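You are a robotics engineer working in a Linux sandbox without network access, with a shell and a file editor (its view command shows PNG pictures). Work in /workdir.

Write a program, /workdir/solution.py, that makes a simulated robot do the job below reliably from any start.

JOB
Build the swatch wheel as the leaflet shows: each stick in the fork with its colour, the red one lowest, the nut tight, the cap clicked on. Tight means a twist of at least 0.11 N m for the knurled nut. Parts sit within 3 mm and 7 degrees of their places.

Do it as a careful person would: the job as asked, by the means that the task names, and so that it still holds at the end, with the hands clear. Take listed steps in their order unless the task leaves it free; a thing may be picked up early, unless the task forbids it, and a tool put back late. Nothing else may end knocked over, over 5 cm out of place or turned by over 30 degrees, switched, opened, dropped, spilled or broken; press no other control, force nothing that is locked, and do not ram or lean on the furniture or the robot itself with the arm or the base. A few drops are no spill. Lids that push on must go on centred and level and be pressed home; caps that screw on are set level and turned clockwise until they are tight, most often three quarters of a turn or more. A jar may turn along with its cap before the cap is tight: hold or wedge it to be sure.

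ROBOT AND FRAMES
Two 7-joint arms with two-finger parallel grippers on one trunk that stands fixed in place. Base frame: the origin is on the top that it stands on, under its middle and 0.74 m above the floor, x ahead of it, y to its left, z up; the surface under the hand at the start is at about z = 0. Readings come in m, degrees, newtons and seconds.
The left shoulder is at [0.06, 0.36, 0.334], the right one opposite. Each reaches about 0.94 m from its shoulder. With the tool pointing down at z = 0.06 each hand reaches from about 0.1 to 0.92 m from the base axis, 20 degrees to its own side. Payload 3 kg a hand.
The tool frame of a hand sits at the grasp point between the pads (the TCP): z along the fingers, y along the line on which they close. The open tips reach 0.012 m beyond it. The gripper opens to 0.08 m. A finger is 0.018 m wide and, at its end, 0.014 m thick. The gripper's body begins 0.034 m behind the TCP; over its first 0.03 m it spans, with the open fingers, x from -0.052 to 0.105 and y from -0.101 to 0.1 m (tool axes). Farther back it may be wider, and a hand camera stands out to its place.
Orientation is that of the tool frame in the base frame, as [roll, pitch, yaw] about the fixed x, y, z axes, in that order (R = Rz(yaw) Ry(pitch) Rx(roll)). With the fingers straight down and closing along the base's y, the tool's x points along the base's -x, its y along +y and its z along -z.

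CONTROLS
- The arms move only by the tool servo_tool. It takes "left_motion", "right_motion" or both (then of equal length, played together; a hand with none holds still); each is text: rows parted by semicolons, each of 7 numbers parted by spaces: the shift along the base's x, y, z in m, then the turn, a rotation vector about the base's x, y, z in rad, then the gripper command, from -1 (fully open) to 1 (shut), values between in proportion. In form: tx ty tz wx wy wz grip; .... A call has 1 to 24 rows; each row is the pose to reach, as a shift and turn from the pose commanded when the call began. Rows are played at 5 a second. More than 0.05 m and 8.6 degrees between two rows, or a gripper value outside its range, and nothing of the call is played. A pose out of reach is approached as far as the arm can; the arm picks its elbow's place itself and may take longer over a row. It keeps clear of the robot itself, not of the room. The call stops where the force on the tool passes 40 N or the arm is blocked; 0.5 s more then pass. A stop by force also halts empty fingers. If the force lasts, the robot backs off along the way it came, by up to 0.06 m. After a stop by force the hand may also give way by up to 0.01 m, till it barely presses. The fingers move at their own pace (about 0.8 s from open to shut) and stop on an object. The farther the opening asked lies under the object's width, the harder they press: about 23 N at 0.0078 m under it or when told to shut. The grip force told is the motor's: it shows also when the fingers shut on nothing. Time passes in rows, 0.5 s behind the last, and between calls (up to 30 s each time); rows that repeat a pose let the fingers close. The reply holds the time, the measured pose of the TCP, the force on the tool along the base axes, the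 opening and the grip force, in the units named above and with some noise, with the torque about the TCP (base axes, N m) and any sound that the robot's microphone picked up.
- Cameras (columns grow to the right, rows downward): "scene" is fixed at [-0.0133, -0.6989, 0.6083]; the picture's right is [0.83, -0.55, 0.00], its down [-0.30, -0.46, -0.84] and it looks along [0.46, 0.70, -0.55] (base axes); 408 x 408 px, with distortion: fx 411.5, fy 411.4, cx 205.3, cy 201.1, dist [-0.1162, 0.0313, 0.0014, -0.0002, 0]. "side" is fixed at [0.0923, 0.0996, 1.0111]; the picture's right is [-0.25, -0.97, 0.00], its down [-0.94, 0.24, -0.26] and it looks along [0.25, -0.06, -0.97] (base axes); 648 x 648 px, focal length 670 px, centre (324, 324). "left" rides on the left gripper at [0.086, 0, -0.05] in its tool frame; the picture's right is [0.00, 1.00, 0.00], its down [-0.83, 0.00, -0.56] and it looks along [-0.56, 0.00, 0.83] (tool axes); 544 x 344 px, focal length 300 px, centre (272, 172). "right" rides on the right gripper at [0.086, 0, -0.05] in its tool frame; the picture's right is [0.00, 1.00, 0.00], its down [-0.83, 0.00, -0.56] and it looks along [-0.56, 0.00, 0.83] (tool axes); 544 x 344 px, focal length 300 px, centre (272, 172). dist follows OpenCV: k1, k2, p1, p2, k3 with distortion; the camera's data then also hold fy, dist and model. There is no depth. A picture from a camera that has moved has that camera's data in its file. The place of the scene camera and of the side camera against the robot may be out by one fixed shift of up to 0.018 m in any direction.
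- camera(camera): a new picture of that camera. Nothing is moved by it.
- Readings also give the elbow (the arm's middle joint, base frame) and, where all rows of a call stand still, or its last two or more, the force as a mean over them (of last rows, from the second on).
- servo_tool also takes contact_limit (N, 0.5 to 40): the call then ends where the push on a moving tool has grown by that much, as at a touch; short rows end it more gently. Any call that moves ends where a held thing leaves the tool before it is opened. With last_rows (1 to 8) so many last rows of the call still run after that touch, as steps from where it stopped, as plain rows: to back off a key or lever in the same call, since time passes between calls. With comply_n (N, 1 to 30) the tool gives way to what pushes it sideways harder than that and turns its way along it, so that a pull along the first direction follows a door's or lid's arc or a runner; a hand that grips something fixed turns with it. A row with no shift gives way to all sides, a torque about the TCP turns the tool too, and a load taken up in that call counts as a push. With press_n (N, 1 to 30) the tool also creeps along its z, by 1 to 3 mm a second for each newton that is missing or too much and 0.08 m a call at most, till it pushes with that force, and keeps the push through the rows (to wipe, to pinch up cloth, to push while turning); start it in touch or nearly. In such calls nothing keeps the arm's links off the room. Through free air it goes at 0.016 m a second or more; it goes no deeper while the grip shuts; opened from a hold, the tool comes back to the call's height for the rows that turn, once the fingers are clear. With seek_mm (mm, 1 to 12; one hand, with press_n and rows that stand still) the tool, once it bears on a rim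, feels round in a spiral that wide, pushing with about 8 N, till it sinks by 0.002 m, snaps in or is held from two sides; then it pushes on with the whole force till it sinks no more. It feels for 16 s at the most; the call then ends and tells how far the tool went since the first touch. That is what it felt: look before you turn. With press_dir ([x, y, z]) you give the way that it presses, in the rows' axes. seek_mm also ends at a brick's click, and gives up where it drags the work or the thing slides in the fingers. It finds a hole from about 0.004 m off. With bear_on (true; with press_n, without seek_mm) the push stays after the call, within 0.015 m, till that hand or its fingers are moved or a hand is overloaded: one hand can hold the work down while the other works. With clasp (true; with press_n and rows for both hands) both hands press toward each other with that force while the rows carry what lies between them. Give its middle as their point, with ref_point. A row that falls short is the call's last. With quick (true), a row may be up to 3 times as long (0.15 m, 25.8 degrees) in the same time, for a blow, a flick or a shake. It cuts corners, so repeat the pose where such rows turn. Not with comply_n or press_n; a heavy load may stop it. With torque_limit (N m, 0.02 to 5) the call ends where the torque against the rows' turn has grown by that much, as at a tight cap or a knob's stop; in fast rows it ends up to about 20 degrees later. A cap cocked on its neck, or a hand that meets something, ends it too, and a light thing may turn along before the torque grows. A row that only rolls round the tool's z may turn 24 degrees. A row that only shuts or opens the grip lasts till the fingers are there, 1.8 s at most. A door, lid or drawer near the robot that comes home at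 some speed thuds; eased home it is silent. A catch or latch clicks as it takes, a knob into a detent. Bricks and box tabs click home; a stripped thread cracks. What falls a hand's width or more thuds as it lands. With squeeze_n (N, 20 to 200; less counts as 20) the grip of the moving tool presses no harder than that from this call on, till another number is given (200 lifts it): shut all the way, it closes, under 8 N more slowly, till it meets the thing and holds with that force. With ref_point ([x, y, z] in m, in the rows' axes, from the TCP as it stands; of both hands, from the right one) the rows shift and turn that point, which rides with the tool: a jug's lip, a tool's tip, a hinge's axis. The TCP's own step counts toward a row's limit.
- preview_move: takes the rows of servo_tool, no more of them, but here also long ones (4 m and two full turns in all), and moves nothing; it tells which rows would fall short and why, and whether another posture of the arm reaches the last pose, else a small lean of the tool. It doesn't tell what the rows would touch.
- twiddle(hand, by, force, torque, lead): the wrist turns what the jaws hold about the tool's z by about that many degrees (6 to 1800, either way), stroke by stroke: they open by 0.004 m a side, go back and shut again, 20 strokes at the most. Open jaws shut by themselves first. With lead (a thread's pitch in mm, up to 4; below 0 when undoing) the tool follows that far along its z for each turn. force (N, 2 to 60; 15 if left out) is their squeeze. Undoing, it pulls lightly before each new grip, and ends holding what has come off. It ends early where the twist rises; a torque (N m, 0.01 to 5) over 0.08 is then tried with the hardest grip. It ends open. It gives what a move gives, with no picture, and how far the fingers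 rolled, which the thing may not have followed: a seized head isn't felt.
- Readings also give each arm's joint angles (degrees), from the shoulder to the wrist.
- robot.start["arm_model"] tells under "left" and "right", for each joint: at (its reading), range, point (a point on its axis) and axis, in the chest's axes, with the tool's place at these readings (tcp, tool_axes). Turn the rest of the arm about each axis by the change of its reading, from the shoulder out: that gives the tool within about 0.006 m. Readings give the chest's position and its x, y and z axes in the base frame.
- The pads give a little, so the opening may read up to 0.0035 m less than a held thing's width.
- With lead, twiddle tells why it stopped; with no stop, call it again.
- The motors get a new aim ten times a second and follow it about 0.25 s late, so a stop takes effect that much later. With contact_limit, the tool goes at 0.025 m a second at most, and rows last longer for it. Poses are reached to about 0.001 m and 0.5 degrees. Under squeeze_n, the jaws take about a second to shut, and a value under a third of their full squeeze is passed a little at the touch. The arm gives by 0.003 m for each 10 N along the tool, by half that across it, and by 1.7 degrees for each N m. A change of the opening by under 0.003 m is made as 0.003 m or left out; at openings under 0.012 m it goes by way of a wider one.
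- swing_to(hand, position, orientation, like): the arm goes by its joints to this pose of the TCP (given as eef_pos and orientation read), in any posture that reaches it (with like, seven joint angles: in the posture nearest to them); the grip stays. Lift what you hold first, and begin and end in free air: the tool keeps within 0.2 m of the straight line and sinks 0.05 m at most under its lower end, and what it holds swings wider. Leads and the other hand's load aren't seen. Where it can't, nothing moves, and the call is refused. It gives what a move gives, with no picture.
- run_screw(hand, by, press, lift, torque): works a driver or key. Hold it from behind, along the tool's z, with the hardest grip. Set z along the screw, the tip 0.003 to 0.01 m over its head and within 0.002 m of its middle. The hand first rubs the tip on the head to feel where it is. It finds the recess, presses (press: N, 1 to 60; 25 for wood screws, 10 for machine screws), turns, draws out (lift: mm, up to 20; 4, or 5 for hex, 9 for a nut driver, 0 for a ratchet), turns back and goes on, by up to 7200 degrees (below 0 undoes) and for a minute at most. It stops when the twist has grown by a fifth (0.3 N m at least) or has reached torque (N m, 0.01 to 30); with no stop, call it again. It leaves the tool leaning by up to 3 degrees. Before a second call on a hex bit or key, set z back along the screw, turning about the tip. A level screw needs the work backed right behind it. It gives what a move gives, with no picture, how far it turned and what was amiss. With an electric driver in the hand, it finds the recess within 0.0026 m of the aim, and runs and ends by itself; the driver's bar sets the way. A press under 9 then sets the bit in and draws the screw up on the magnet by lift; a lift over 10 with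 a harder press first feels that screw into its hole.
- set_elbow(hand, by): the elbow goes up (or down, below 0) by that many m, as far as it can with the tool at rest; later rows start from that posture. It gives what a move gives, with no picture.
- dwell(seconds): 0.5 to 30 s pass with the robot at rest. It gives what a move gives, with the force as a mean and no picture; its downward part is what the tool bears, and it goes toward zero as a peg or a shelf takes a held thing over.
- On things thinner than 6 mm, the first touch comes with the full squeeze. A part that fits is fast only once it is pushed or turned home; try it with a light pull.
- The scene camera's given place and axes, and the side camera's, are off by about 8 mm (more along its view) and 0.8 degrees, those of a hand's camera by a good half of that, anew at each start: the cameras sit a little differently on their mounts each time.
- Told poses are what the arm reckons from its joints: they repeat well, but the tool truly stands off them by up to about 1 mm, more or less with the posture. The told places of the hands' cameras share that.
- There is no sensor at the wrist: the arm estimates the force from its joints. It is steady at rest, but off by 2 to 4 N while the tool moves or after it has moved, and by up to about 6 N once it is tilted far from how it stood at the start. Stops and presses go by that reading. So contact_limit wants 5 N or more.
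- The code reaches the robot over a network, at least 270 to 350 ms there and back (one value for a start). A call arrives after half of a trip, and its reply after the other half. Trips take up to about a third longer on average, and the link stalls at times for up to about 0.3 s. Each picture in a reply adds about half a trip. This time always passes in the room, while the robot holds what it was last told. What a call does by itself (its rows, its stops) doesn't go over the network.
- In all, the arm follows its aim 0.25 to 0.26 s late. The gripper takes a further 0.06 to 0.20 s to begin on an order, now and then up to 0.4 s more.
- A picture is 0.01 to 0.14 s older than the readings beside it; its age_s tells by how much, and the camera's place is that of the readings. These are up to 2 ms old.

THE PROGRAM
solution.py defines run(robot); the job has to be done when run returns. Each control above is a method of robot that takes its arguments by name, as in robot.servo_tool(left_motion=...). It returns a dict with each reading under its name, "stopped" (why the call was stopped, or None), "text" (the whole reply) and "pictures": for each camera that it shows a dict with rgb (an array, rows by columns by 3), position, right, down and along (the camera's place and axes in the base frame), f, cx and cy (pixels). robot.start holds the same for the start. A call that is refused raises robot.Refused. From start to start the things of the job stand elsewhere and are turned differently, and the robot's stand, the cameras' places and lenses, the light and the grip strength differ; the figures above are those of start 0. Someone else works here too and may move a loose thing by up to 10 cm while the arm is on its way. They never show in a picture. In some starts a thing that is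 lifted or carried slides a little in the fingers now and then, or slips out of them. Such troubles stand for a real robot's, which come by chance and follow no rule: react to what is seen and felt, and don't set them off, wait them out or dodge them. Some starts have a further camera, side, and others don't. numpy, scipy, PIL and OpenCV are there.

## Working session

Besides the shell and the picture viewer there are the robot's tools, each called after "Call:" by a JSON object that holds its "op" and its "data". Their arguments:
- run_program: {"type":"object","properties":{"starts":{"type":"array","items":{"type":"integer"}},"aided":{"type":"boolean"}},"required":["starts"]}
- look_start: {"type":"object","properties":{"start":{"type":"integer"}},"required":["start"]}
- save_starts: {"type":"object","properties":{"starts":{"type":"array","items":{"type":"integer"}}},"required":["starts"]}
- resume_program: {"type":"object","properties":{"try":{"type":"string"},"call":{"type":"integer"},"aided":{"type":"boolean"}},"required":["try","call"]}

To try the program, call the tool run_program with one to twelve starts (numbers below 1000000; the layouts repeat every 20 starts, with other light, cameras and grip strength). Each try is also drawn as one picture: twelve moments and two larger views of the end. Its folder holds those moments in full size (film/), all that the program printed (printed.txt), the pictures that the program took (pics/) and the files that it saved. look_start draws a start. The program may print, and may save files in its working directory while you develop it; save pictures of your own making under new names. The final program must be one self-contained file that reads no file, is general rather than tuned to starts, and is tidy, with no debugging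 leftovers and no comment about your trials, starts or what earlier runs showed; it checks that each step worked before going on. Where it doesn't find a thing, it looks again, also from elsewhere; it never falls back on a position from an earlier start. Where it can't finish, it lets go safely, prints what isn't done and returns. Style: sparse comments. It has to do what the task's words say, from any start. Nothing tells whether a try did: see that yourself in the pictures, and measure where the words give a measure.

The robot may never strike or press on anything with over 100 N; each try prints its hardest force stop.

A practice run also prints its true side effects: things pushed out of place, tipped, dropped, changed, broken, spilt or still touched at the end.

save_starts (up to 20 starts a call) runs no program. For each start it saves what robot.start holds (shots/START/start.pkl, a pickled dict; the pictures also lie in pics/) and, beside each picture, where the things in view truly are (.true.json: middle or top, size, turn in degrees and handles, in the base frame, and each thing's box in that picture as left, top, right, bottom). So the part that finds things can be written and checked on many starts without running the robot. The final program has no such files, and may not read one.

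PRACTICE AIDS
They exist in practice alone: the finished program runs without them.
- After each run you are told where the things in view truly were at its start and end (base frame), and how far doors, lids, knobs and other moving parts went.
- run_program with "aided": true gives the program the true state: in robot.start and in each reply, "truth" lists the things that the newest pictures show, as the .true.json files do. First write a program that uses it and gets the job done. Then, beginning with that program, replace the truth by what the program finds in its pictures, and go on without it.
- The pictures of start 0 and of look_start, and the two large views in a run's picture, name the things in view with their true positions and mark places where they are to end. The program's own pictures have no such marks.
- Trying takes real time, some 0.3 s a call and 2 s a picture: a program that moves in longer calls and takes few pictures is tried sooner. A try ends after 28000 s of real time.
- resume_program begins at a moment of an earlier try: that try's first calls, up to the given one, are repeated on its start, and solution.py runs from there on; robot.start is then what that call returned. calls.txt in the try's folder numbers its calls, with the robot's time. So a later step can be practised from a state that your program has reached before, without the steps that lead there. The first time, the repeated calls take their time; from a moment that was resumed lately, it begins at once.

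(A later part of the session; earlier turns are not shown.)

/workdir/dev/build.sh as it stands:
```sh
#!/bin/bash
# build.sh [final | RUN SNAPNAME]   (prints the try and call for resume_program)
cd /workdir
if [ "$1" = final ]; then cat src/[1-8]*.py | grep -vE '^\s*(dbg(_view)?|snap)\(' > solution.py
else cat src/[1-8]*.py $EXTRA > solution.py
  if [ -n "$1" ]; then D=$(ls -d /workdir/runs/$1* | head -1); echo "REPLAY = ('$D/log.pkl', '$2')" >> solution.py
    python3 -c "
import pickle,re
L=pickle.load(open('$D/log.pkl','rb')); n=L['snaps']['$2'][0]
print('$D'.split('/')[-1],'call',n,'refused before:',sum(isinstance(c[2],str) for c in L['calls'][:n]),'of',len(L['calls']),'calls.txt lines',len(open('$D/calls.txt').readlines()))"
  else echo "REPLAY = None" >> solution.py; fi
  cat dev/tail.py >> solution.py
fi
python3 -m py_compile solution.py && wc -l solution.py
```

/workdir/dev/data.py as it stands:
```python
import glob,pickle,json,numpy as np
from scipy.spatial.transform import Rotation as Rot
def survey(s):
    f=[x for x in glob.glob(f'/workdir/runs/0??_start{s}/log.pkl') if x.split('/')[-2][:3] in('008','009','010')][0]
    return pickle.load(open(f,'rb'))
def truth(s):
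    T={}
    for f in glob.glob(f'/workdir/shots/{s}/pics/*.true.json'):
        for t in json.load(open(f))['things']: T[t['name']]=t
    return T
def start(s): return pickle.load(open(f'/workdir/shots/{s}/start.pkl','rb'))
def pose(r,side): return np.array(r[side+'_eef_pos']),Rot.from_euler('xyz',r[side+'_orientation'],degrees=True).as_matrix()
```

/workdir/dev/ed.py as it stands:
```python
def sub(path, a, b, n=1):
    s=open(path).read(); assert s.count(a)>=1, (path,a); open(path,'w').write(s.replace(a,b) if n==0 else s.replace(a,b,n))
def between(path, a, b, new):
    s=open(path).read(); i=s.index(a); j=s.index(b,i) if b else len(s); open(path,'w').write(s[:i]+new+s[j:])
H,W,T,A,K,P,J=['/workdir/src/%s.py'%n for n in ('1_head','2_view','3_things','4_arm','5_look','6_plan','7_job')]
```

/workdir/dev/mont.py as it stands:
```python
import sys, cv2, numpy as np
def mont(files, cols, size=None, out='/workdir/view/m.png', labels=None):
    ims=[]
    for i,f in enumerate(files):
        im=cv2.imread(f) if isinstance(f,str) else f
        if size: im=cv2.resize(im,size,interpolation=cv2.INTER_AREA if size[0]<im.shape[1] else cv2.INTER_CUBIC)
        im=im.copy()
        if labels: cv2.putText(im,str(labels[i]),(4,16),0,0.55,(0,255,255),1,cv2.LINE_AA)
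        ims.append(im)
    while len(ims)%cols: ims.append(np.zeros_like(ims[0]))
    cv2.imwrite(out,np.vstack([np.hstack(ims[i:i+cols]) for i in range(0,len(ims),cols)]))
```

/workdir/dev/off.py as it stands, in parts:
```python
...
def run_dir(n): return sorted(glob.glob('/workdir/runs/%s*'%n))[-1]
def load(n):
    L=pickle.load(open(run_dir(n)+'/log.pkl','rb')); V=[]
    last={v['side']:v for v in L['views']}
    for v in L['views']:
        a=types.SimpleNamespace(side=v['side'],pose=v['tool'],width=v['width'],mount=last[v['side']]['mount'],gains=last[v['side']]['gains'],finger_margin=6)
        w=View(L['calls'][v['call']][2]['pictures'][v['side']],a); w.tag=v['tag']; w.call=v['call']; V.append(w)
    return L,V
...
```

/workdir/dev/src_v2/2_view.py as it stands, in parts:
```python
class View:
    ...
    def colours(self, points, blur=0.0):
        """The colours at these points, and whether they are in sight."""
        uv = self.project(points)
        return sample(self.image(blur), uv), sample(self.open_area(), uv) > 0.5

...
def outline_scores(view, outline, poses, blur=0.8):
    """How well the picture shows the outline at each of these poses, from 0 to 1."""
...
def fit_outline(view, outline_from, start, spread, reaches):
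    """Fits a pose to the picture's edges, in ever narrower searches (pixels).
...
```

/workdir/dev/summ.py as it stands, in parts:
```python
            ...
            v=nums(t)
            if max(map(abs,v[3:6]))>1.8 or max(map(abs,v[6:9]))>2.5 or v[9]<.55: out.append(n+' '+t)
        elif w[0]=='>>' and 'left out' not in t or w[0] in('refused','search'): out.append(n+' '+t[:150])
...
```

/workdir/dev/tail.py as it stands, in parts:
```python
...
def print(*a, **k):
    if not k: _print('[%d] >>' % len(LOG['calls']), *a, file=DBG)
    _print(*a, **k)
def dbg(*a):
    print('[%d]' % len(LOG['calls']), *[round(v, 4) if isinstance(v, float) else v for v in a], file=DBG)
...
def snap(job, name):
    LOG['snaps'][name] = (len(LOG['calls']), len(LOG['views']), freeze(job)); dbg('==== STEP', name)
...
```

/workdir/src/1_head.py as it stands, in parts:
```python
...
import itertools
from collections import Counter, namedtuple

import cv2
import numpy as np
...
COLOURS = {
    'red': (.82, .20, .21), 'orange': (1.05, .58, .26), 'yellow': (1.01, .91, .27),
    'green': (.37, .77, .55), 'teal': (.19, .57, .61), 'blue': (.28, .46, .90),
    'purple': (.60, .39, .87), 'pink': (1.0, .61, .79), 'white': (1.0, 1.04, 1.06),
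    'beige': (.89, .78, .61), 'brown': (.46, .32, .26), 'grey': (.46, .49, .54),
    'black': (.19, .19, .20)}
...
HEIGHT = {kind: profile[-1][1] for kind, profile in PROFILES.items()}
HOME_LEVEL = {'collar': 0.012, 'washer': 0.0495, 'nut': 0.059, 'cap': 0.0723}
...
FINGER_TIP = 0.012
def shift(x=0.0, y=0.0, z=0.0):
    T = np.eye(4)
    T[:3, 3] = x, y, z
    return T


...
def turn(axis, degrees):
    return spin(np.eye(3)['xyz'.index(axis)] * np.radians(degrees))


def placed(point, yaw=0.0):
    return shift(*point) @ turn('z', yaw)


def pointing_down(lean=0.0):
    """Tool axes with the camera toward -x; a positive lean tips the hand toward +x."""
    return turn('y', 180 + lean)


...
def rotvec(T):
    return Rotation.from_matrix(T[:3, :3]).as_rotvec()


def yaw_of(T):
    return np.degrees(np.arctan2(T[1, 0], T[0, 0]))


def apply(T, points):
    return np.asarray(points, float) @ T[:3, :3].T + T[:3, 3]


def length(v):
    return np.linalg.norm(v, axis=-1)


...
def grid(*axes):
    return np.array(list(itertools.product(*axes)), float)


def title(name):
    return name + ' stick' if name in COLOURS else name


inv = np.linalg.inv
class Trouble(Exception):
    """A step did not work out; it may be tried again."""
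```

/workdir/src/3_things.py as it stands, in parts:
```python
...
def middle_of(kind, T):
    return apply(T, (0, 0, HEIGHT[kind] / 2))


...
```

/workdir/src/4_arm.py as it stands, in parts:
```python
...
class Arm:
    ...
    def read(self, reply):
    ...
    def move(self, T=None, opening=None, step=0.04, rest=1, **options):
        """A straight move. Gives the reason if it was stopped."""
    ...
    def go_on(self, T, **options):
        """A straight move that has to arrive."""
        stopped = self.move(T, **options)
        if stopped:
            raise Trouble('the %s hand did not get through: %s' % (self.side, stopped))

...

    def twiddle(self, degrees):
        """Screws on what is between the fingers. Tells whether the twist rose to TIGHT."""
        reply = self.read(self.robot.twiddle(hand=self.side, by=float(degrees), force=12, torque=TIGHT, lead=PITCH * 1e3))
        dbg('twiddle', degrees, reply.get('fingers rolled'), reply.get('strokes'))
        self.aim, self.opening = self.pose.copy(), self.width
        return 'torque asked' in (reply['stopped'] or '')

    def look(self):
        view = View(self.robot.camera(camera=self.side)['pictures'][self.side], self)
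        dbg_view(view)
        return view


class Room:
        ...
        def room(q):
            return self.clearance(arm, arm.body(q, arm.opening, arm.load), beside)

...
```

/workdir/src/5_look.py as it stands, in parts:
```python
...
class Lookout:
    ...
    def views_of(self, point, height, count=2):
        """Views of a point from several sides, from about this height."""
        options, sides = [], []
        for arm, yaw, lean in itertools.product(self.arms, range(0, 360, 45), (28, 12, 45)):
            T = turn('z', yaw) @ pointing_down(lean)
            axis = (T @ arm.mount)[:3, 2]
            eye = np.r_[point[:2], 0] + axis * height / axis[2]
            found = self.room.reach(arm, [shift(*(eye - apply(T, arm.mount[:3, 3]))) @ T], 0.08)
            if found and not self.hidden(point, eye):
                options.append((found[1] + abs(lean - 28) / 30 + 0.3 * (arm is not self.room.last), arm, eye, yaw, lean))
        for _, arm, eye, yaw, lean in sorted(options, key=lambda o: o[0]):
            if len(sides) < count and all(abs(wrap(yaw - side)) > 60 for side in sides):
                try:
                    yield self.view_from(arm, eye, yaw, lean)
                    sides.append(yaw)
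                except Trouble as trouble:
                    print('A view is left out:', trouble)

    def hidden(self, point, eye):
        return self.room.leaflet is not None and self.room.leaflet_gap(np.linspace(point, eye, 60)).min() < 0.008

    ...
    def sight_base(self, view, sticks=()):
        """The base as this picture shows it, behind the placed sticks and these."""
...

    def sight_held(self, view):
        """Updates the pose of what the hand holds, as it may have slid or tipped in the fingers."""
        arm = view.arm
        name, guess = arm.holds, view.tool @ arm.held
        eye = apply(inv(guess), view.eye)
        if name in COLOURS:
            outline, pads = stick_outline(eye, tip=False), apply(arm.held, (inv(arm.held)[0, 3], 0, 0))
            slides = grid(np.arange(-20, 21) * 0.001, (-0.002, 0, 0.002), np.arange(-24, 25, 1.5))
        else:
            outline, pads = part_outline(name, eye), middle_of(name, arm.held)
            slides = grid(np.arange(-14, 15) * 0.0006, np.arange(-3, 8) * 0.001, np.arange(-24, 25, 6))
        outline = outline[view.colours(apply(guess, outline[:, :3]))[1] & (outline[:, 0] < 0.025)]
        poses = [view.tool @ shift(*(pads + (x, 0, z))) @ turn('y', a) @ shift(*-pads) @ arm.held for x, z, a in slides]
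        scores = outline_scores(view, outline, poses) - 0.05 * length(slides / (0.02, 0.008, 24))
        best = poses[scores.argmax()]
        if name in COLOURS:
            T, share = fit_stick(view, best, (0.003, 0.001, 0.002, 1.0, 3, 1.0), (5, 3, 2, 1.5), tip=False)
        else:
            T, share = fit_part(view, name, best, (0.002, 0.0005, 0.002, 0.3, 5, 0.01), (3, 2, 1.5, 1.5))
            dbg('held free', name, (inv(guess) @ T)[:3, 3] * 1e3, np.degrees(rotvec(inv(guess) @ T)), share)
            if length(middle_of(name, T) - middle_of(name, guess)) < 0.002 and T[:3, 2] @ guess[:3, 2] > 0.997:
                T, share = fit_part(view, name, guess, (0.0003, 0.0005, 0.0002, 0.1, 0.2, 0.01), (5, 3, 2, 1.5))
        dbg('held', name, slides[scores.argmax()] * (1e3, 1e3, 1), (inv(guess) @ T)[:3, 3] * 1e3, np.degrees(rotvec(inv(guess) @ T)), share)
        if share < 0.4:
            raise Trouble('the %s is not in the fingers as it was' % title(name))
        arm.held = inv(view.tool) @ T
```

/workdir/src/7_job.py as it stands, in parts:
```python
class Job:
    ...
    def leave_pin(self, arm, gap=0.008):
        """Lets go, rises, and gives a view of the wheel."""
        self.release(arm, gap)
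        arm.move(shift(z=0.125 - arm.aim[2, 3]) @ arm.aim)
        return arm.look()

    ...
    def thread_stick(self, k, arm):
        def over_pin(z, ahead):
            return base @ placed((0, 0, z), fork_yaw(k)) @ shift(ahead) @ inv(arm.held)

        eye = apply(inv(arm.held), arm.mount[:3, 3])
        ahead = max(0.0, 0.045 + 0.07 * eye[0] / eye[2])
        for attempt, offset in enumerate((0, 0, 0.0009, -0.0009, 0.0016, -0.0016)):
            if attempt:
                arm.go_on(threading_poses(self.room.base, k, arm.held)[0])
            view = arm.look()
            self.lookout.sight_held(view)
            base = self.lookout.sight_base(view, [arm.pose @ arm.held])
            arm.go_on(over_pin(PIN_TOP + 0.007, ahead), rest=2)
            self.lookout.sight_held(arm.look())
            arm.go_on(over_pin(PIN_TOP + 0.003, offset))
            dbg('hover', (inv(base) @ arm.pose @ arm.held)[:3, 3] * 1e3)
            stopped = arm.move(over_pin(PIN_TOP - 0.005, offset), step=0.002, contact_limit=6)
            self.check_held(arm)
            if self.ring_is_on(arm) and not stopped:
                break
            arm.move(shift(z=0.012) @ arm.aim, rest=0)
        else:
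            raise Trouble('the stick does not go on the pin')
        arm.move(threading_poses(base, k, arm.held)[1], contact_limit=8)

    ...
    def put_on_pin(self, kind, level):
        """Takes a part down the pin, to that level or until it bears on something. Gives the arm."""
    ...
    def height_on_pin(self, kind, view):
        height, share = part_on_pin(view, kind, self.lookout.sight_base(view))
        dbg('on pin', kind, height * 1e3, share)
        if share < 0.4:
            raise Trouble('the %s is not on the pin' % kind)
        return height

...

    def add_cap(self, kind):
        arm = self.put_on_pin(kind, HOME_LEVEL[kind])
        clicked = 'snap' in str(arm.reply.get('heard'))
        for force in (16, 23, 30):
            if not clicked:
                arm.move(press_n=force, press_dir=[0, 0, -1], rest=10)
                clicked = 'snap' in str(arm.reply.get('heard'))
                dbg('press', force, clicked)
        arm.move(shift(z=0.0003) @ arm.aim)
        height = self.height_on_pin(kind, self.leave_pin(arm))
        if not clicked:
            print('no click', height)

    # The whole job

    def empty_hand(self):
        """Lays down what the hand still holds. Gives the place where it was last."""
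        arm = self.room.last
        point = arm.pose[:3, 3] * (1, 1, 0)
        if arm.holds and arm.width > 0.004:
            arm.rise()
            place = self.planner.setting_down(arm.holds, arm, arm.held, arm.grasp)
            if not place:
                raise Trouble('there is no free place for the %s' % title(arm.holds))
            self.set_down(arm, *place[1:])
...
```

View /workdir/view/a.png

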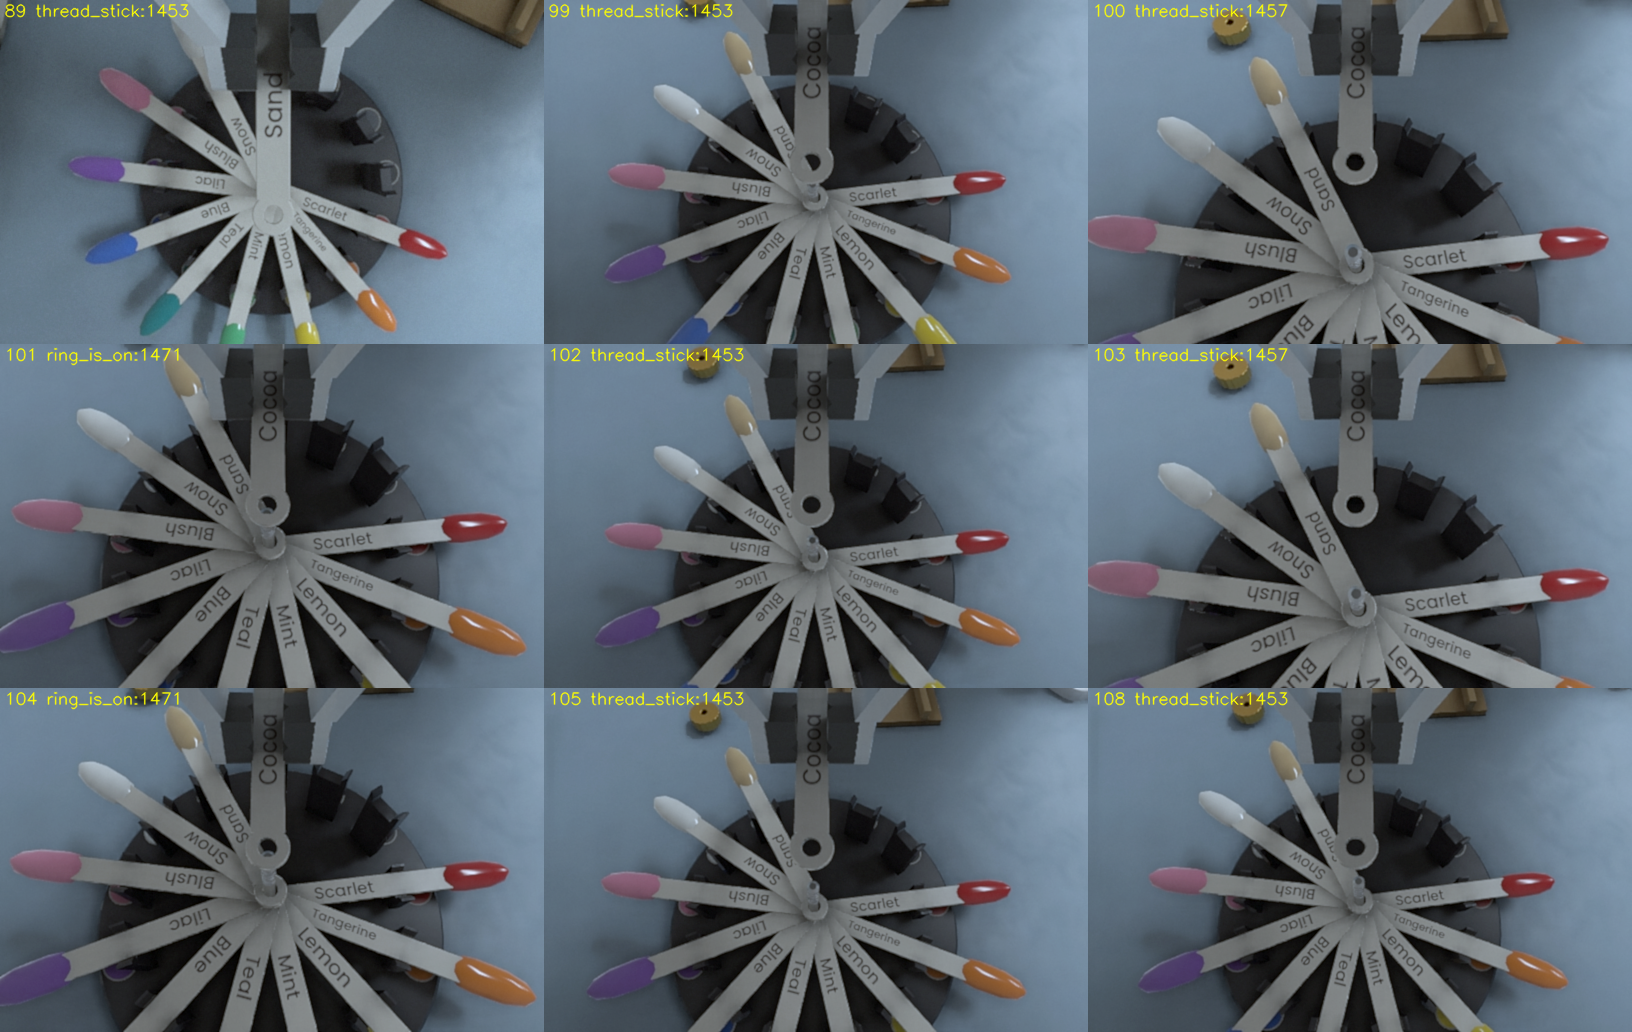

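```bash
cd /workdir; for r in 101 102 105 115; do echo $r; grep -E "^\[[0-9]+\] base" runs/036_start$r/dbg.txt | sed 's/[][]/ /g' | awk '{printf "%s:%.0f,%.1f(%.2f) ", $1,$3,$4,$NF} NR>34{exit}'; echo; done; sed -n '/^\[356\]/,/^\[372\]/p' runs/036_start105/dbg.txt | cut -c1-175
```

```text
101
139:370,-100.0(0.98) 147:370,-100.2(0.98) 159:370,-99.8(0.98) 168:370,-99.7(0.98) 183:370,-99.9(0.88) 192:370,-99.9(0.91) 207:370,-100.1(0.82) 216:370,-100.0(0.84) 231:370,-99.8(0.96) 240:370,-100.0(0.96) 252:370,-99.9(0.99) 261:370,-99.6(0.99) 276:370,-100.2(1.00) 284:370,-100.1(1.00) 293:370,-99.9(0.99) 305:370,-100.0(0.92) 314:370,-100.0(0.95) 329:370,-99.9(0.91) 338:370,-99.7(0.94) 353:370,-100.0(0.93) 362:370,-99.9(0.96) 377:370,-99.5(0.80) 386:370,-99.4(0.82) 401:370,-99.8(0.85) 410:370,-100.0(0.88) 422:370,-99.8(0.82) 431:370,-99.8(0.84) 446:370,-99.7(0.91) 455:370,-99.9(0.89) 467:370,-99.6(0.98) 475:370,-99.7(0.98) 487:370,-99.6(0.98) 496:370,-99.4(0.91) 500:370,-99.5(0.90) 504:370,-99.3(0.91) 
102
231:320,-149.7(0.96) 239:321,-150.0(0.96) 251:321,-150.2(1.00) 260:320,-149.8(1.00) 274:321,-150.2(0.86) 283:321,-149.7(0.90) 295:320,-150.2(0.85) 304:320,-150.1(0.84) 317:321,-149.8(0.86) 326:320,-150.0(0.92) 341:319,-150.1(0.96) 350:320,-150.3(0.98) 365:320,-150.0(1.00) 374:320,-149.9(1.00) 389:319,-150.2(0.91) 398:319,-150.3(0.94) 410:319,-150.2(0.81) 419:319,-150.2(0.86) 435:320,-149.9(0.80) 444:321,-150.0(0.82) 459:319,-149.9(0.80) 468:320,-150.0(0.81) 483:320,-150.1(0.94) 492:321,-149.9(0.96) 506:320,-150.0(0.90) 515:320,-149.8(0.87) 528:320,-150.3(0.96) 537:320,-150.2(0.97) 549:320,-150.0(0.94) 557:321,-149.9(0.94) 569:321,-149.7(0.92) 578:321,-149.5(0.82) 582:321,-149.9(0.84) 586:321,-149.5(0.83) 590:321,-149.7(0.84) 
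105
115:321,-99.6(1.00) 123:321,-99.8(1.00) 135:320,-99.2(0.95) 144:320,-99.1(0.94) 156:320,-99.2(0.99) 165:320,-99.5(0.99) 177:320,-99.1(0.92) 186:320,-99.2(0.92) 198:320,-99.3(0.96) 207:320,-99.6(0.96) 219:320,-99.3(0.93) 228:320,-99.1(0.95) 240:320,-99.6(1.00) 249:321,-99.7(0.98) 261:320,-99.5(0.94) 270:320,-99.4(0.95) 282:320,-99.4(0.86) 291:321,-99.4(0.92) 303:320,-99.6(0.93) 311:320,-99.5(0.93) 320:320,-99.5(0.97) 354:320,-99.5(0.89) 363:320,-99.6(0.88) 378:320,-100.2(0.75) 386:321,-98.0(0.85) 394:321,-96.5(0.83) 402:321,-96.4(0.86) 411:321,-96.1(0.90) 423:320,-96.7(0.86) 432:321,-96.8(0.85) 448:321,-95.7(0.77) 457:321,-95.8(0.75) 469:321,-96.2(1.00) 477:321,-96.3(0.98) 500:321,-96.4(0.96) 
115
197:371,-149.0(1.00) 205:370,-148.9(1.00) 217:371,-149.6(0.98) 226:371,-149.3(0.99) 241:370,-150.1(0.84) 250:371,-149.6(0.87) 262:370,-150.0(0.84) 271:370,-149.8(0.86) 283:370,-149.8(0.89) 292:370,-149.9(0.87) 304:370,-149.7(1.00) 313:370,-150.0(0.97) 325:370,-149.8(1.00) 334:370,-149.6(1.00) 346:370,-149.8(0.92) 355:370,-149.9(0.97) 367:370,-149.8(0.87) 376:370,-150.0(0.89) 388:370,-149.7(0.93) 396:370,-149.7(0.94) 404:370,-149.6(0.98) 413:370,-149.9(0.94) 425:370,-149.4(0.78) 433:370,-150.0(0.77) 442:370,-149.7(0.79) 457:371,-149.1(0.85) 466:371,-149.1(0.84) 478:371,-149.3(0.97) 487:371,-149.2(0.93) 502:370,-150.0(0.88) 511:370,-149.8(0.85) 529:370,-149.0(0.98) 537:371,-149.2(0.99) 549:370,-149.1(0.99) 558:371,-149.2(0.91) 
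[356] view 94 thread_stick
[356] held beige [-1.   2.   1.5] [ 0.19 -0.06 -0.26] [ 0.07  0.45 -0.05] 0.7651
[357]   r [ 334.3 -136.7   94.6] w 0.0099 F [-0.1  0.4  0.2] q [ 23.9   0.3  15.3 164.2   1.   15.8 107.5] 
[357] hover [-0.33  0.38 82.61]
[358]   r [ 334.4 -136.7   86.6] w 0.0099 F [ 1.   1.3 -1.1] q [ 23.8   2.2  14.9 164.   -0.9  14.2 108.8] 
[359] view 95 ring_is_on
[359] tipped [ 7. -4.] 0.4096 0.4198
[360]   r [ 333.9 -136.8   55.7] w 0.0099 F [ 0.3 -0.3  1. ] q [ 26.3   9.6  10.2 162.8  -9.6   8.2 115.1] 
[361]   r [ 333.9 -136.8   55.6] w 0.0158 F [-1.6  0.3  2.2] q [ 26.2   9.6  10.2 162.8  -9.8   8.2 114.7] 
[362]   r [ 333.8 -136.2  125. ] w 0.0158 F [-0.2  1.3  1.2] q [ 23.2  -6.8  17.5 164.4   6.4  22.4 103.4] 
[363] view 96 leave_pin
[363] base [320.15 -99.56  -0.44] [-0.   -0.   -0.23] 0.8809
[363] seated [0. 0. 0.] 0.7442 0.7442
[363] ==== STEP brown
[363] PLAN brown left 2.03 lean 20 [42.74  0.    7.52] [ 16.5  -10.48   2.01 165.58  20.55  42.09  24.29] [ 67.89  28.06  -2.16 109.88 -10.59  59.81 -24.28]
[364]   r [ 306.6 -278.2  433. ] w 0.0158 F [0.1 0.2 0.5] q [ 19.2 -55.9  -0.6 149.1  -0.5  87.   29.5] 
[365]   r [ 280.1 -419.8  699.7] w 0.0158 F [ 0.4  0.3 -0.3] q [-13.6 -39.8  -0.5  97.   -0.7 122.6 -59.4] 
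[366]   l [302.9 333.  432.2] w 0.08 F [ 0.1 -0.4 -1.2] q [  1.6 -52.8  -2.  146.6   7.6  94.8 -17.2] 
[367]   l [325.1 245.8 124.3] w 0.08 F [ 1.6 -0.9 -1.4] q [ 15.7 -10.5   2.8 165.6  21.1  42.1  23.7] 
[368]   l [324.9 246.  124.3] w 0.0186 F [ 1.3 -1.  -1.3] q [ 15.7 -10.5   2.8 165.6  21.1  42.1  23.6] 
[369] view 97 take
[369] stick brown [-0.08 -0.27 -0.1 ] 0.985 [0.46 0.32 0.26]
[370]   l [303.2 236.9  48.8] w 0.0186 F [ 1.1  0.  -2.4] q [ 19.5   5.6   5.4 166.2  34.3  26.   15.3] 
[371] view 98 take
[371] stick brown [-0.17  0.08 -0.03] 0.9778 None
[372]   l [295.9 234.   23.8] w 0.0186 F [ 2.9 -0.5 -1.6] q [ 19.1  11.8   8.2 165.   41.2  21.1  10.3] 
```

```bash
cd /workdir; cat > dev/thr.py <<'EOF'
import sys,glob,re
for d in sorted(glob.glob('/workdir/runs/%s*'%sys.argv[1])):
    rows=[];cur=None
    for l in open(d+'/dbg.txt'):
        t=re.sub(r' +',' ',l.rstrip()); w=t.split()
        if len(w)<3: continue
        if w[1]=='PLAN': plan=' '.join([w[2],w[3][0],w[6]]); n=0
        if w[1]=='held': held=t[t.index(']',t.index('held'))+1:]
        if w[1]=='hover': n+=1; cur=[d[-8:],w[0],plan,n,t[t.index('hover'):],'',held]
        if cur and 'stopped' in t: cur[5]='STOP'
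        if w[1]=='tipped': cur.append(t[t.index('tipped'):]); rows.append(cur); cur=None
    for i,r in enumerate(rows):
        if r[3]>1 or (i+1<len(rows) and rows[i+1][3]>1) or int(r[2].split()[-1])>=int(sys.argv[2]): print(*r)
EOF
python3 dev/thr.py 036 20
```

```text
start101 [279] blue l 0 1 hover [ 0.23 0.24 82.21] STOP  [ 0.53 -0.07 -0.66] [ 0.08 -0.5 0.18] 0.9466 tipped [1.5 0. ] 0.7672 0.7469
start101 [287] blue l 0 2 hover [ 0.07 -0.29 83.08]   [ 0.38 -0.05 -0.44] [ 0.03 -0.72 0.11] 0.979 tipped [ 4. -2.] 0.4906 0.4956
start102 [277] orange l 20 1 hover [-0.14 0.4 81.95]   [-0.02 -0.07 0.16] [ 0.01 -0.79 0. ] 0.9677 tipped [-1. 0.] 0.6591 0.6304
start102 [344] teal r 20 1 hover [ 0.27 -0.16 81.91]   [ 0.15 0.03 -0.75] [0. 0.46 0.09] 1.0 tipped [2.5 0. ] 0.4505 0.4135
start102 [462] beige r 20 1 hover [ 0.43 -0.03 82.53]   [0.12 0.01 0.06] [ 0.11 -1.44 -0.01] 0.9355 tipped [3.5 0. ] 0.7738 0.7725
start105 [159] orange r 36 1 hover [-0.2 0.29 82.14]   [-0.08 0. -0.45] [ 0.07 -1.4 0.09] 1.0 tipped [3.5 0. ] 0.7725 0.7723
start105 [222] teal r 36 1 hover [ 0.03 0.11 82.17]   [ 0.02 0.02 -0.01] [-0.01 -0.01 -0. ] 1.0 tipped [2. 0.] 0.8853 0.8594
start105 [264] purple r 36 1 hover [ 0.02 0.35 82.22]   [0.22 0.07 0.42] [-0.03 -0.13 0.15] 1.0 tipped [1. 0.] 0.7243 0.6785
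start105 [285] pink r 36 1 hover [-0.18 0.14 82.65]   [0.45 0.19 1.3 ] [-0.03 0.69 0.11] 1.0 tipped [1. 0.] 0.6118 0.5595
start105 [306] white r 0 1 hover [ 0.31 0.49 82.69]   [ 0.08 -0.06 -0.05] [0.08 0.26 0.35] 0.7833 tipped [ 6.5 -4. ] 0.4314 0.4888
start105 [314] white r 0 2 hover [ 0.3 0.33 82.4 ]   [ 0.22 -0.06 -0.33] [ 0.07 -0.52 0.19] 0.8167 tipped [ 6.5 -4. ] 0.493 0.5087
start105 [381] brown l 20 1 hover [-0.25 -0.42 82.31] STOP  [ 1.78 -0.17 -3.96] [-0.04 -4.18 0.38] 0.9464 tipped [1.5 0. ] 0.7913 0.756
start105 [389] brown l 20 2 hover [-0.04 -0.07 82.27] STOP  [ 0.75 -0.12 -1.57] [-0.03 -1.04 0.32] 0.8923 tipped [0.5 0. ] 0.7753 0.738
start105 [397] brown l 20 3 hover [ 0.15 0.66 82.24] STOP  [-0.02 0.04 0.07] [-0.02 -0.75 -0.09] 0.9242 tipped [1. 0.] 0.8034 0.7896
start105 [405] brown l 20 4 hover [-0.15 -0.61 82.98]   [ 0.42 -0.05 -0.92] [ 0.06 -1.27 0.19] 0.9857 tipped [ 1.5 -1. ] 0.3855 0.366
start105 [451] black r 30 1 hover [-0.16 0.08 82.16]   [-0.16 -0.02 -1.39] [-0.04 -0.87 0.02] 0.9717 tipped [5. 0.] 0.5024 0.5114
start115 [391] white r 0 1 hover [-0.28 0.53 82.19] STOP  [ 0.88 -0.02 -1.01] [ 0.19 -0.12 -0.01] 0.8643 tipped [-0.5 1. ] 0.7887 0.756
start115 [399] white r 0 2 hover [ 0.06 -0.1 82.38] STOP  [ 1.1 -0.05 -1.18] [ 0.18 -1.02 -0.02] 0.8432 tipped [1.5 0. ] 0.7672 0.7302
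start115 [407] white r 0 3 hover [-0.34 0.53 82.39]   [ 0.94 -0.02 -0.82] [ 0.02 -1.92 -0.21] 0.8276 tipped [-1.5 1. ] 0.5245 0.5047
start115 [428] beige r 10 1 hover [ 0.57 -0.15 82. ] STOP  [ 0.24 0.01 -0.43] [ 0.08 -1.86 -0. ] 0.85 tipped [-0.5 1. ] 0.8458 0.7559
start115 [436] beige r 10 2 hover [-0.12 0.54 82.54]   [-0.02 -0.01 0.1 ] [-0.01 -0.41 0.21] 0.8667 tipped [-2. 1.] 0.717 0.6186
```

```bash
cd /workdir; cat > dev/t23.py <<'EOF'
import sys,glob,re,numpy as np
np.set_printoptions(precision=2,suppress=True,linewidth=200)
def nums(s): return [float(x) for x in re.findall(r'-?\d+\.?\d*(?:e-?\d+)?',s)]
for d in sorted(glob.glob('/workdir/runs/%s*'%sys.argv[1])):
    out={}
    for l in open(d+'/dbg.txt'):
        w=l.split()
        if len(w)<3: continue
        if w[1]=='PLAN': name,side,lean=w[2],w[3][0],int(w[6]); tot=np.zeros(6); n=0
        if w[1]=='held' and w[2]==name and name not in('collar','washer','nut','cap'):
            v=nums(l[l.index('held'):]); tot+=v[3:9]; n+=1
            if n==2:
                a=np.radians(lean); e=np.array([40-(86*np.cos(a)-50*np.sin(a)),8+86*np.sin(a)+50*np.cos(a)]); e/=np.hypot(*e)
                out.setdefault(side,[]).append((lean,tot[[0,2]]@e,tot[[0,2]]@[e[1],-e[0]],tot[1],tot[4],v[9]))
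    for s,r in out.items():
        r=np.array(r); print(d[-8:],s,'lean',r[:,0].astype(int),'\n  along',r[:,1],'\n  perp ',r[:,2],'\n  pitch',r[:,4])
EOF
python3 dev/t23.py 036
```

```text
start101 l lean [ 0  0  0 10  0  0  0] 
  along [ 0.    0.78 -1.19 -0.37 -1.16 -1.15 -0.17] 
  perp  [ 0.21  0.25  0.14  0.35  0.09  0.5  -0.02] 
  pitch [ 0.26  1.91 -1.32 -0.56 -0.38 -0.65  0.11]
start101 r lean [10  0 10 10 10 10] 
  along [ 1.05  0.42 -0.13 -0.24  0.34 -0.46] 
  perp  [0.04 0.21 0.18 0.13 0.21 0.33] 
  pitch [ 1.23  0.92 -0.59 -0.57  1.16  0.05]
start102 l lean [ 0 20  0  0  0  0  0  0  0] 
  along [ 0.38  1.45  0.42 -0.14 -0.22 -1.01  1.    1.55  1.19] 
  perp  [ 0.01  0.14  0.42 -0.18 -0.03  0.46 -0.13 -0.24 -0.36] 
  pitch [0.42 0.18 2.8  0.73 0.27 0.49 2.24 2.1  1.41]
start102 r lean [20 10 10 20] 
  along [ 1.17 -0.16 -0.67 -2.11] 
  perp  [0.29 0.31 0.04 0.19] 
  pitch [-0.77  0.88 -2.45 -8.39]
start105 r lean [ 0 36 10  0 36  0 36 36  0  0 30] 
  along [ 0.48  0.11  0.52  0.06 -0.02 -0.91 -0.12  0.06 -0.66 -1.34  0.15] 
  perp  [ 0.14 -0.07  0.56 -0.04 -0.26 -0.03 -0.11 -0.04  0.01  0.48 -0.02] 
  pitch [-0.94 -1.9  -1.74  0.67 -1.73 -0.55 -2.53 -2.68  0.59 -0.01  0.2 ]
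start105 l lean [20  0] 
  along [1.81 0.23] 
  perp  [1.09 0.07] 
  pitch [4.71 1.2 ]
start115 l lean [ 0 10  0] 
  along [ 0.14 -0.22 -0.03] 
  perp  [ 0.01  0.39 -0.1 ] 
  pitch [-0.91 -3.43  0.04]
start115 r lean [10  0  0 10  0 10 10  0 10 10] 
  along [-0.34  0.22  0.45  0.21  0.03  0.42 -1.97 -1.61 -1.76  1.87] 
  perp  [ 0.12  0.21 -0.   -0.34  0.22  0.03  0.23  0.26 -0.02 -0.14] 
  pitch [-0.84  0.67  1.38  0.75  1.26  1.23 -3.71 -0.73 -3.3   5.19]
```

```bash
cd /workdir/dev; python3 - <<'EOF'
from off import *
for r in (101,102,105,115):
    L=pickle.load(open(run_dir('036_start%d'%r)+'/log.pkl','rb')); last=L['start']
    g={s:[c[2][s+'_gripper_force'] for c in L['calls'] if isinstance(c[2],dict) and s+'_gripper_force' in c[2]] for s in ('left','right')}
    print(r,'grip',[np.percentile(v,95) for v in g.values()])
    for i,c in enumerate(L['calls']):
        if isinstance(c[2],str):
            s=c[1]['hand']; print(i+1,s,'from',np.array(last[s+'_eef_pos']),np.array(last[s+'_joint angles']).round(),'to',np.array(c[1]['position']),np.array(c[1]['like']).round())
        elif 'left_eef_pos' in c[2]: last=c[2]
EOF
```

```text
101 grip [np.float64(38.2), np.float64(38.2)]
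103 right from [ 0.38 -0.49  0.12] [  -2.   -1.   -8.  159.  115.    1. -118.] to [ 0.51 -0.5   0.12] [-36.  23.   5. 126.  42.  67.  31.]
104 right from [ 0.38 -0.49  0.12] [  -2.   -1.   -8.  159.  115.    1. -118.] to [ 0.45 -0.49  0.14] [-26.  -0.  -0. 154.  75.  36. -46.]
105 right from [ 0.38 -0.49  0.12] [  -2.   -1.   -8.  159.  115.    1. -118.] to [ 0.45 -0.49  0.19] [-24.  -9.  -3. 156.  65.  39. -35.]
102 grip [np.float64(22.294999999999998), np.float64(22.1)]
83 left from [0.4  0.01 0.12] [ 84.  13. -36. 143. -43.  19. 102.] to [0.46 0.37 0.12] [  -7.    8.    1.  143.   19.   49. -156.]
152 right from [ 0.26 -0.55  0.12] [ -44.   -7.    2.  163.   -5.   48. -186.] to [ 0.25 -0.2   0.19] [102. -85. -71. 171. -69.  94.  -2.]
210 left from [0.21 0.11 0.12] [ 59.  -4.   5. 158. -14.  52. -14.] to [0.21 0.19 0.07] [144. -10. -88. 168. 135.  -4.  11.]
212 left from [0.28 0.1  0.17] [ 46. -15.  -5. 164.  43.  39.  -0.] to [0.21 0.19 0.07] [144. -10. -88. 168. 135.  -4.  11.]
213 left from [0.28 0.1  0.17] [ 46. -15.  -5. 164.  43.  39.  -0.] to [0.21 0.19 0.07] [144. -10. -88. 168. 135.  -4.  11.]
215 left from [0.3  0.1  0.19] [ 31. -22.  12. 167.  71.  34.  25.] to [0.21 0.19 0.07] [144. -10. -88. 168. 135.  -4.  11.]
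216 left from [0.3  0.1  0.19] [ 31. -22.  12. 167.  71.  34.  25.] to [0.21 0.19 0.07] [144. -10. -88. 168. 135.  -4.  11.]
218 left from [0.25 0.15 0.15] [108. -45. -69. 167. 122. -14. -19.] to [0.21 0.19 0.07] [144. -10. -88. 168. 135.  -4.  11.]
105 grip [np.float64(36.9), np.float64(37.3)]
115 grip [np.float64(34.125), np.float64(34.2)]
```

```bash
cd /workdir/dev; python3 - <<'EOF'
from ed import *
between(K,"    def sight_held(",None,'''    def sight_held(self, view, strict=True):
        """Updates the pose of what the hand holds, as it may have slid or tipped in the fingers."""
        def fit(start, spread, reaches):
            return fit_outline(view, lambda T: outline_from(apply(inv(T), view.eye)), start, spread, reaches)

        arm = view.arm
        name, guess = arm.holds, view.tool @ arm.held
        if name in COLOURS:
            outline_from, pads = partial(stick_outline, tip=False), apply(arm.held, (inv(arm.held)[0, 3], 0, 0))
            firm, free = (0.0003, 0.001, 0.0002, 0.5, 0.3, 1), (0.003, 0.001, 0.002, 1, 3, 1)
            slides = grid(np.arange(-20, 21) * 0.001, (-0.002, 0, 0.002), np.arange(-24, 25, 1.5))
        else:
            outline_from, pads = partial(part_outline, name), middle_of(name, arm.held)
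            firm, free = (0.0003, 0.0005, 0.0002, 0.1, 0.2, 0.01), (0.002, 0.0005, 0.002, 0.3, 5, 0.01)
            slides = grid(np.arange(-14, 15) * 0.0006, np.arange(-3, 8) * 0.001, np.arange(-24, 25, 6))
        outline = outline_from(apply(inv(guess), view.eye))
        outline = outline[view.colours(apply(guess, outline[:, :3]))[1] & (outline[:, 0] < 0.025)]
        poses = [view.tool @ shift(*(pads + (x, 0, z))) @ turn('y', a) @ shift(*-pads) @ arm.held for x, z, a in slides]
        scores = outline_scores(view, outline, poses) - 0.05 * length(slides / (0.02, 0.008, 24))
        T, share = fit(guess, firm, (4, 3, 2, 1.5))
        slid, slid_share = fit(poses[scores.argmax()], free, (4, 3, 2, 1.5))
        dbg('held', name, *[v for U, s in ((T, share), (slid, slid_share)) for v in ((inv(guess) @ U)[:3, 3] * 1e3, np.degrees(rotvec(inv(guess) @ U)), s)])
        off = length((inv(guess) @ T)[[0, 2], 3]) > 0.001
        if slid_share > max(0.55, share + (-0.05 if off else 0.15)):
            dbg('>> slid', name)
            T, share = slid, slid_share
        elif not strict:
            return
        if share < 0.4:
            raise Trouble('the %s is not in the fingers as it was' % title(name))
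        arm.held = inv(view.tool) @ T
''')
sub(H,"from collections import Counter, namedtuple\n","from collections import Counter, namedtuple\nfrom functools import partial\n")
sub(K,"if found and not self.hidden(point, eye):","if found and found[1] < 3 and not self.hidden(point, eye):")
sub(J,"""            self.lookout.sight_held(view)
            base = self.lookout.sight_base(view, [arm.pose @ arm.held])""","""            self.lookout.sight_held(view, strict=False)
            base = self.lookout.sight_base(view, [arm.pose @ arm.held])""")
sub(J,"""            self.lookout.sight_held(view)
            hub =""","""            self.lookout.sight_held(view, strict=False)
            hub =""")
between(J,"    def add_cap(","    # The whole job",'''    def add_cap(self, kind):
        arm = self.put_on_pin(kind, HOME_LEVEL[kind])
        clicked = arm.heard_snap()
        height = self.height_on_pin(kind, self.leave_pin(arm))
        self.tmp = arm, height
        snap(self, 'cap set')
        self.press_cap(arm, height, clicked)

    def press_cap(self, arm, height, clicked):
        top = placed((*self.room.base[:2, 3], height + HEIGHT['cap'] + FINGER_TIP), yaw_of(arm.aim) + 180) @ pointing_down()
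        for force, step in ((24, 0.001), (37, 0.001), (40, 0.005)):
            if clicked:
                break
            arm.go_on(shift(z=0.004) @ top, opening=0.0, rest=4)
            arm.move(shift(z=-0.0005) @ top, contact_limit=6)
            arm.move(shift(z=-0.019) @ top, step=step, contact_limit=force)
            clicked = arm.heard_snap()
            dbg('press', force, clicked)
        arm.go_on(shift(z=0.02) @ top, opening=0.03)
        height = self.height_on_pin('cap', arm.look())
        if not clicked:
            print('no click', height)

''')
sub(A,"    def twiddle(","    def heard_snap(self):\n        return any(sound in str(self.reply.get('heard')) for sound in ('snap', 'click'))\n\n    def twiddle(")
s=open('summ.py').read()
s=s.replace("""            if max(map(abs,v[3:6]))>1.8 or max(map(abs,v[6:9]))>2.5 or v[9]<.55: out.append(n+' '+t)""","""            if max(map(abs,v[0:3]))>1 or v[6]<.4: out.append(n+' '+t)""")
open('summ.py','w').write(s)
EOF
cd ..; dev/build.sh 036_start102 cap
```

```text
036_start102 call 654 refused before: 8 of 683 calls.txt lines 675
1716 solution.py
```

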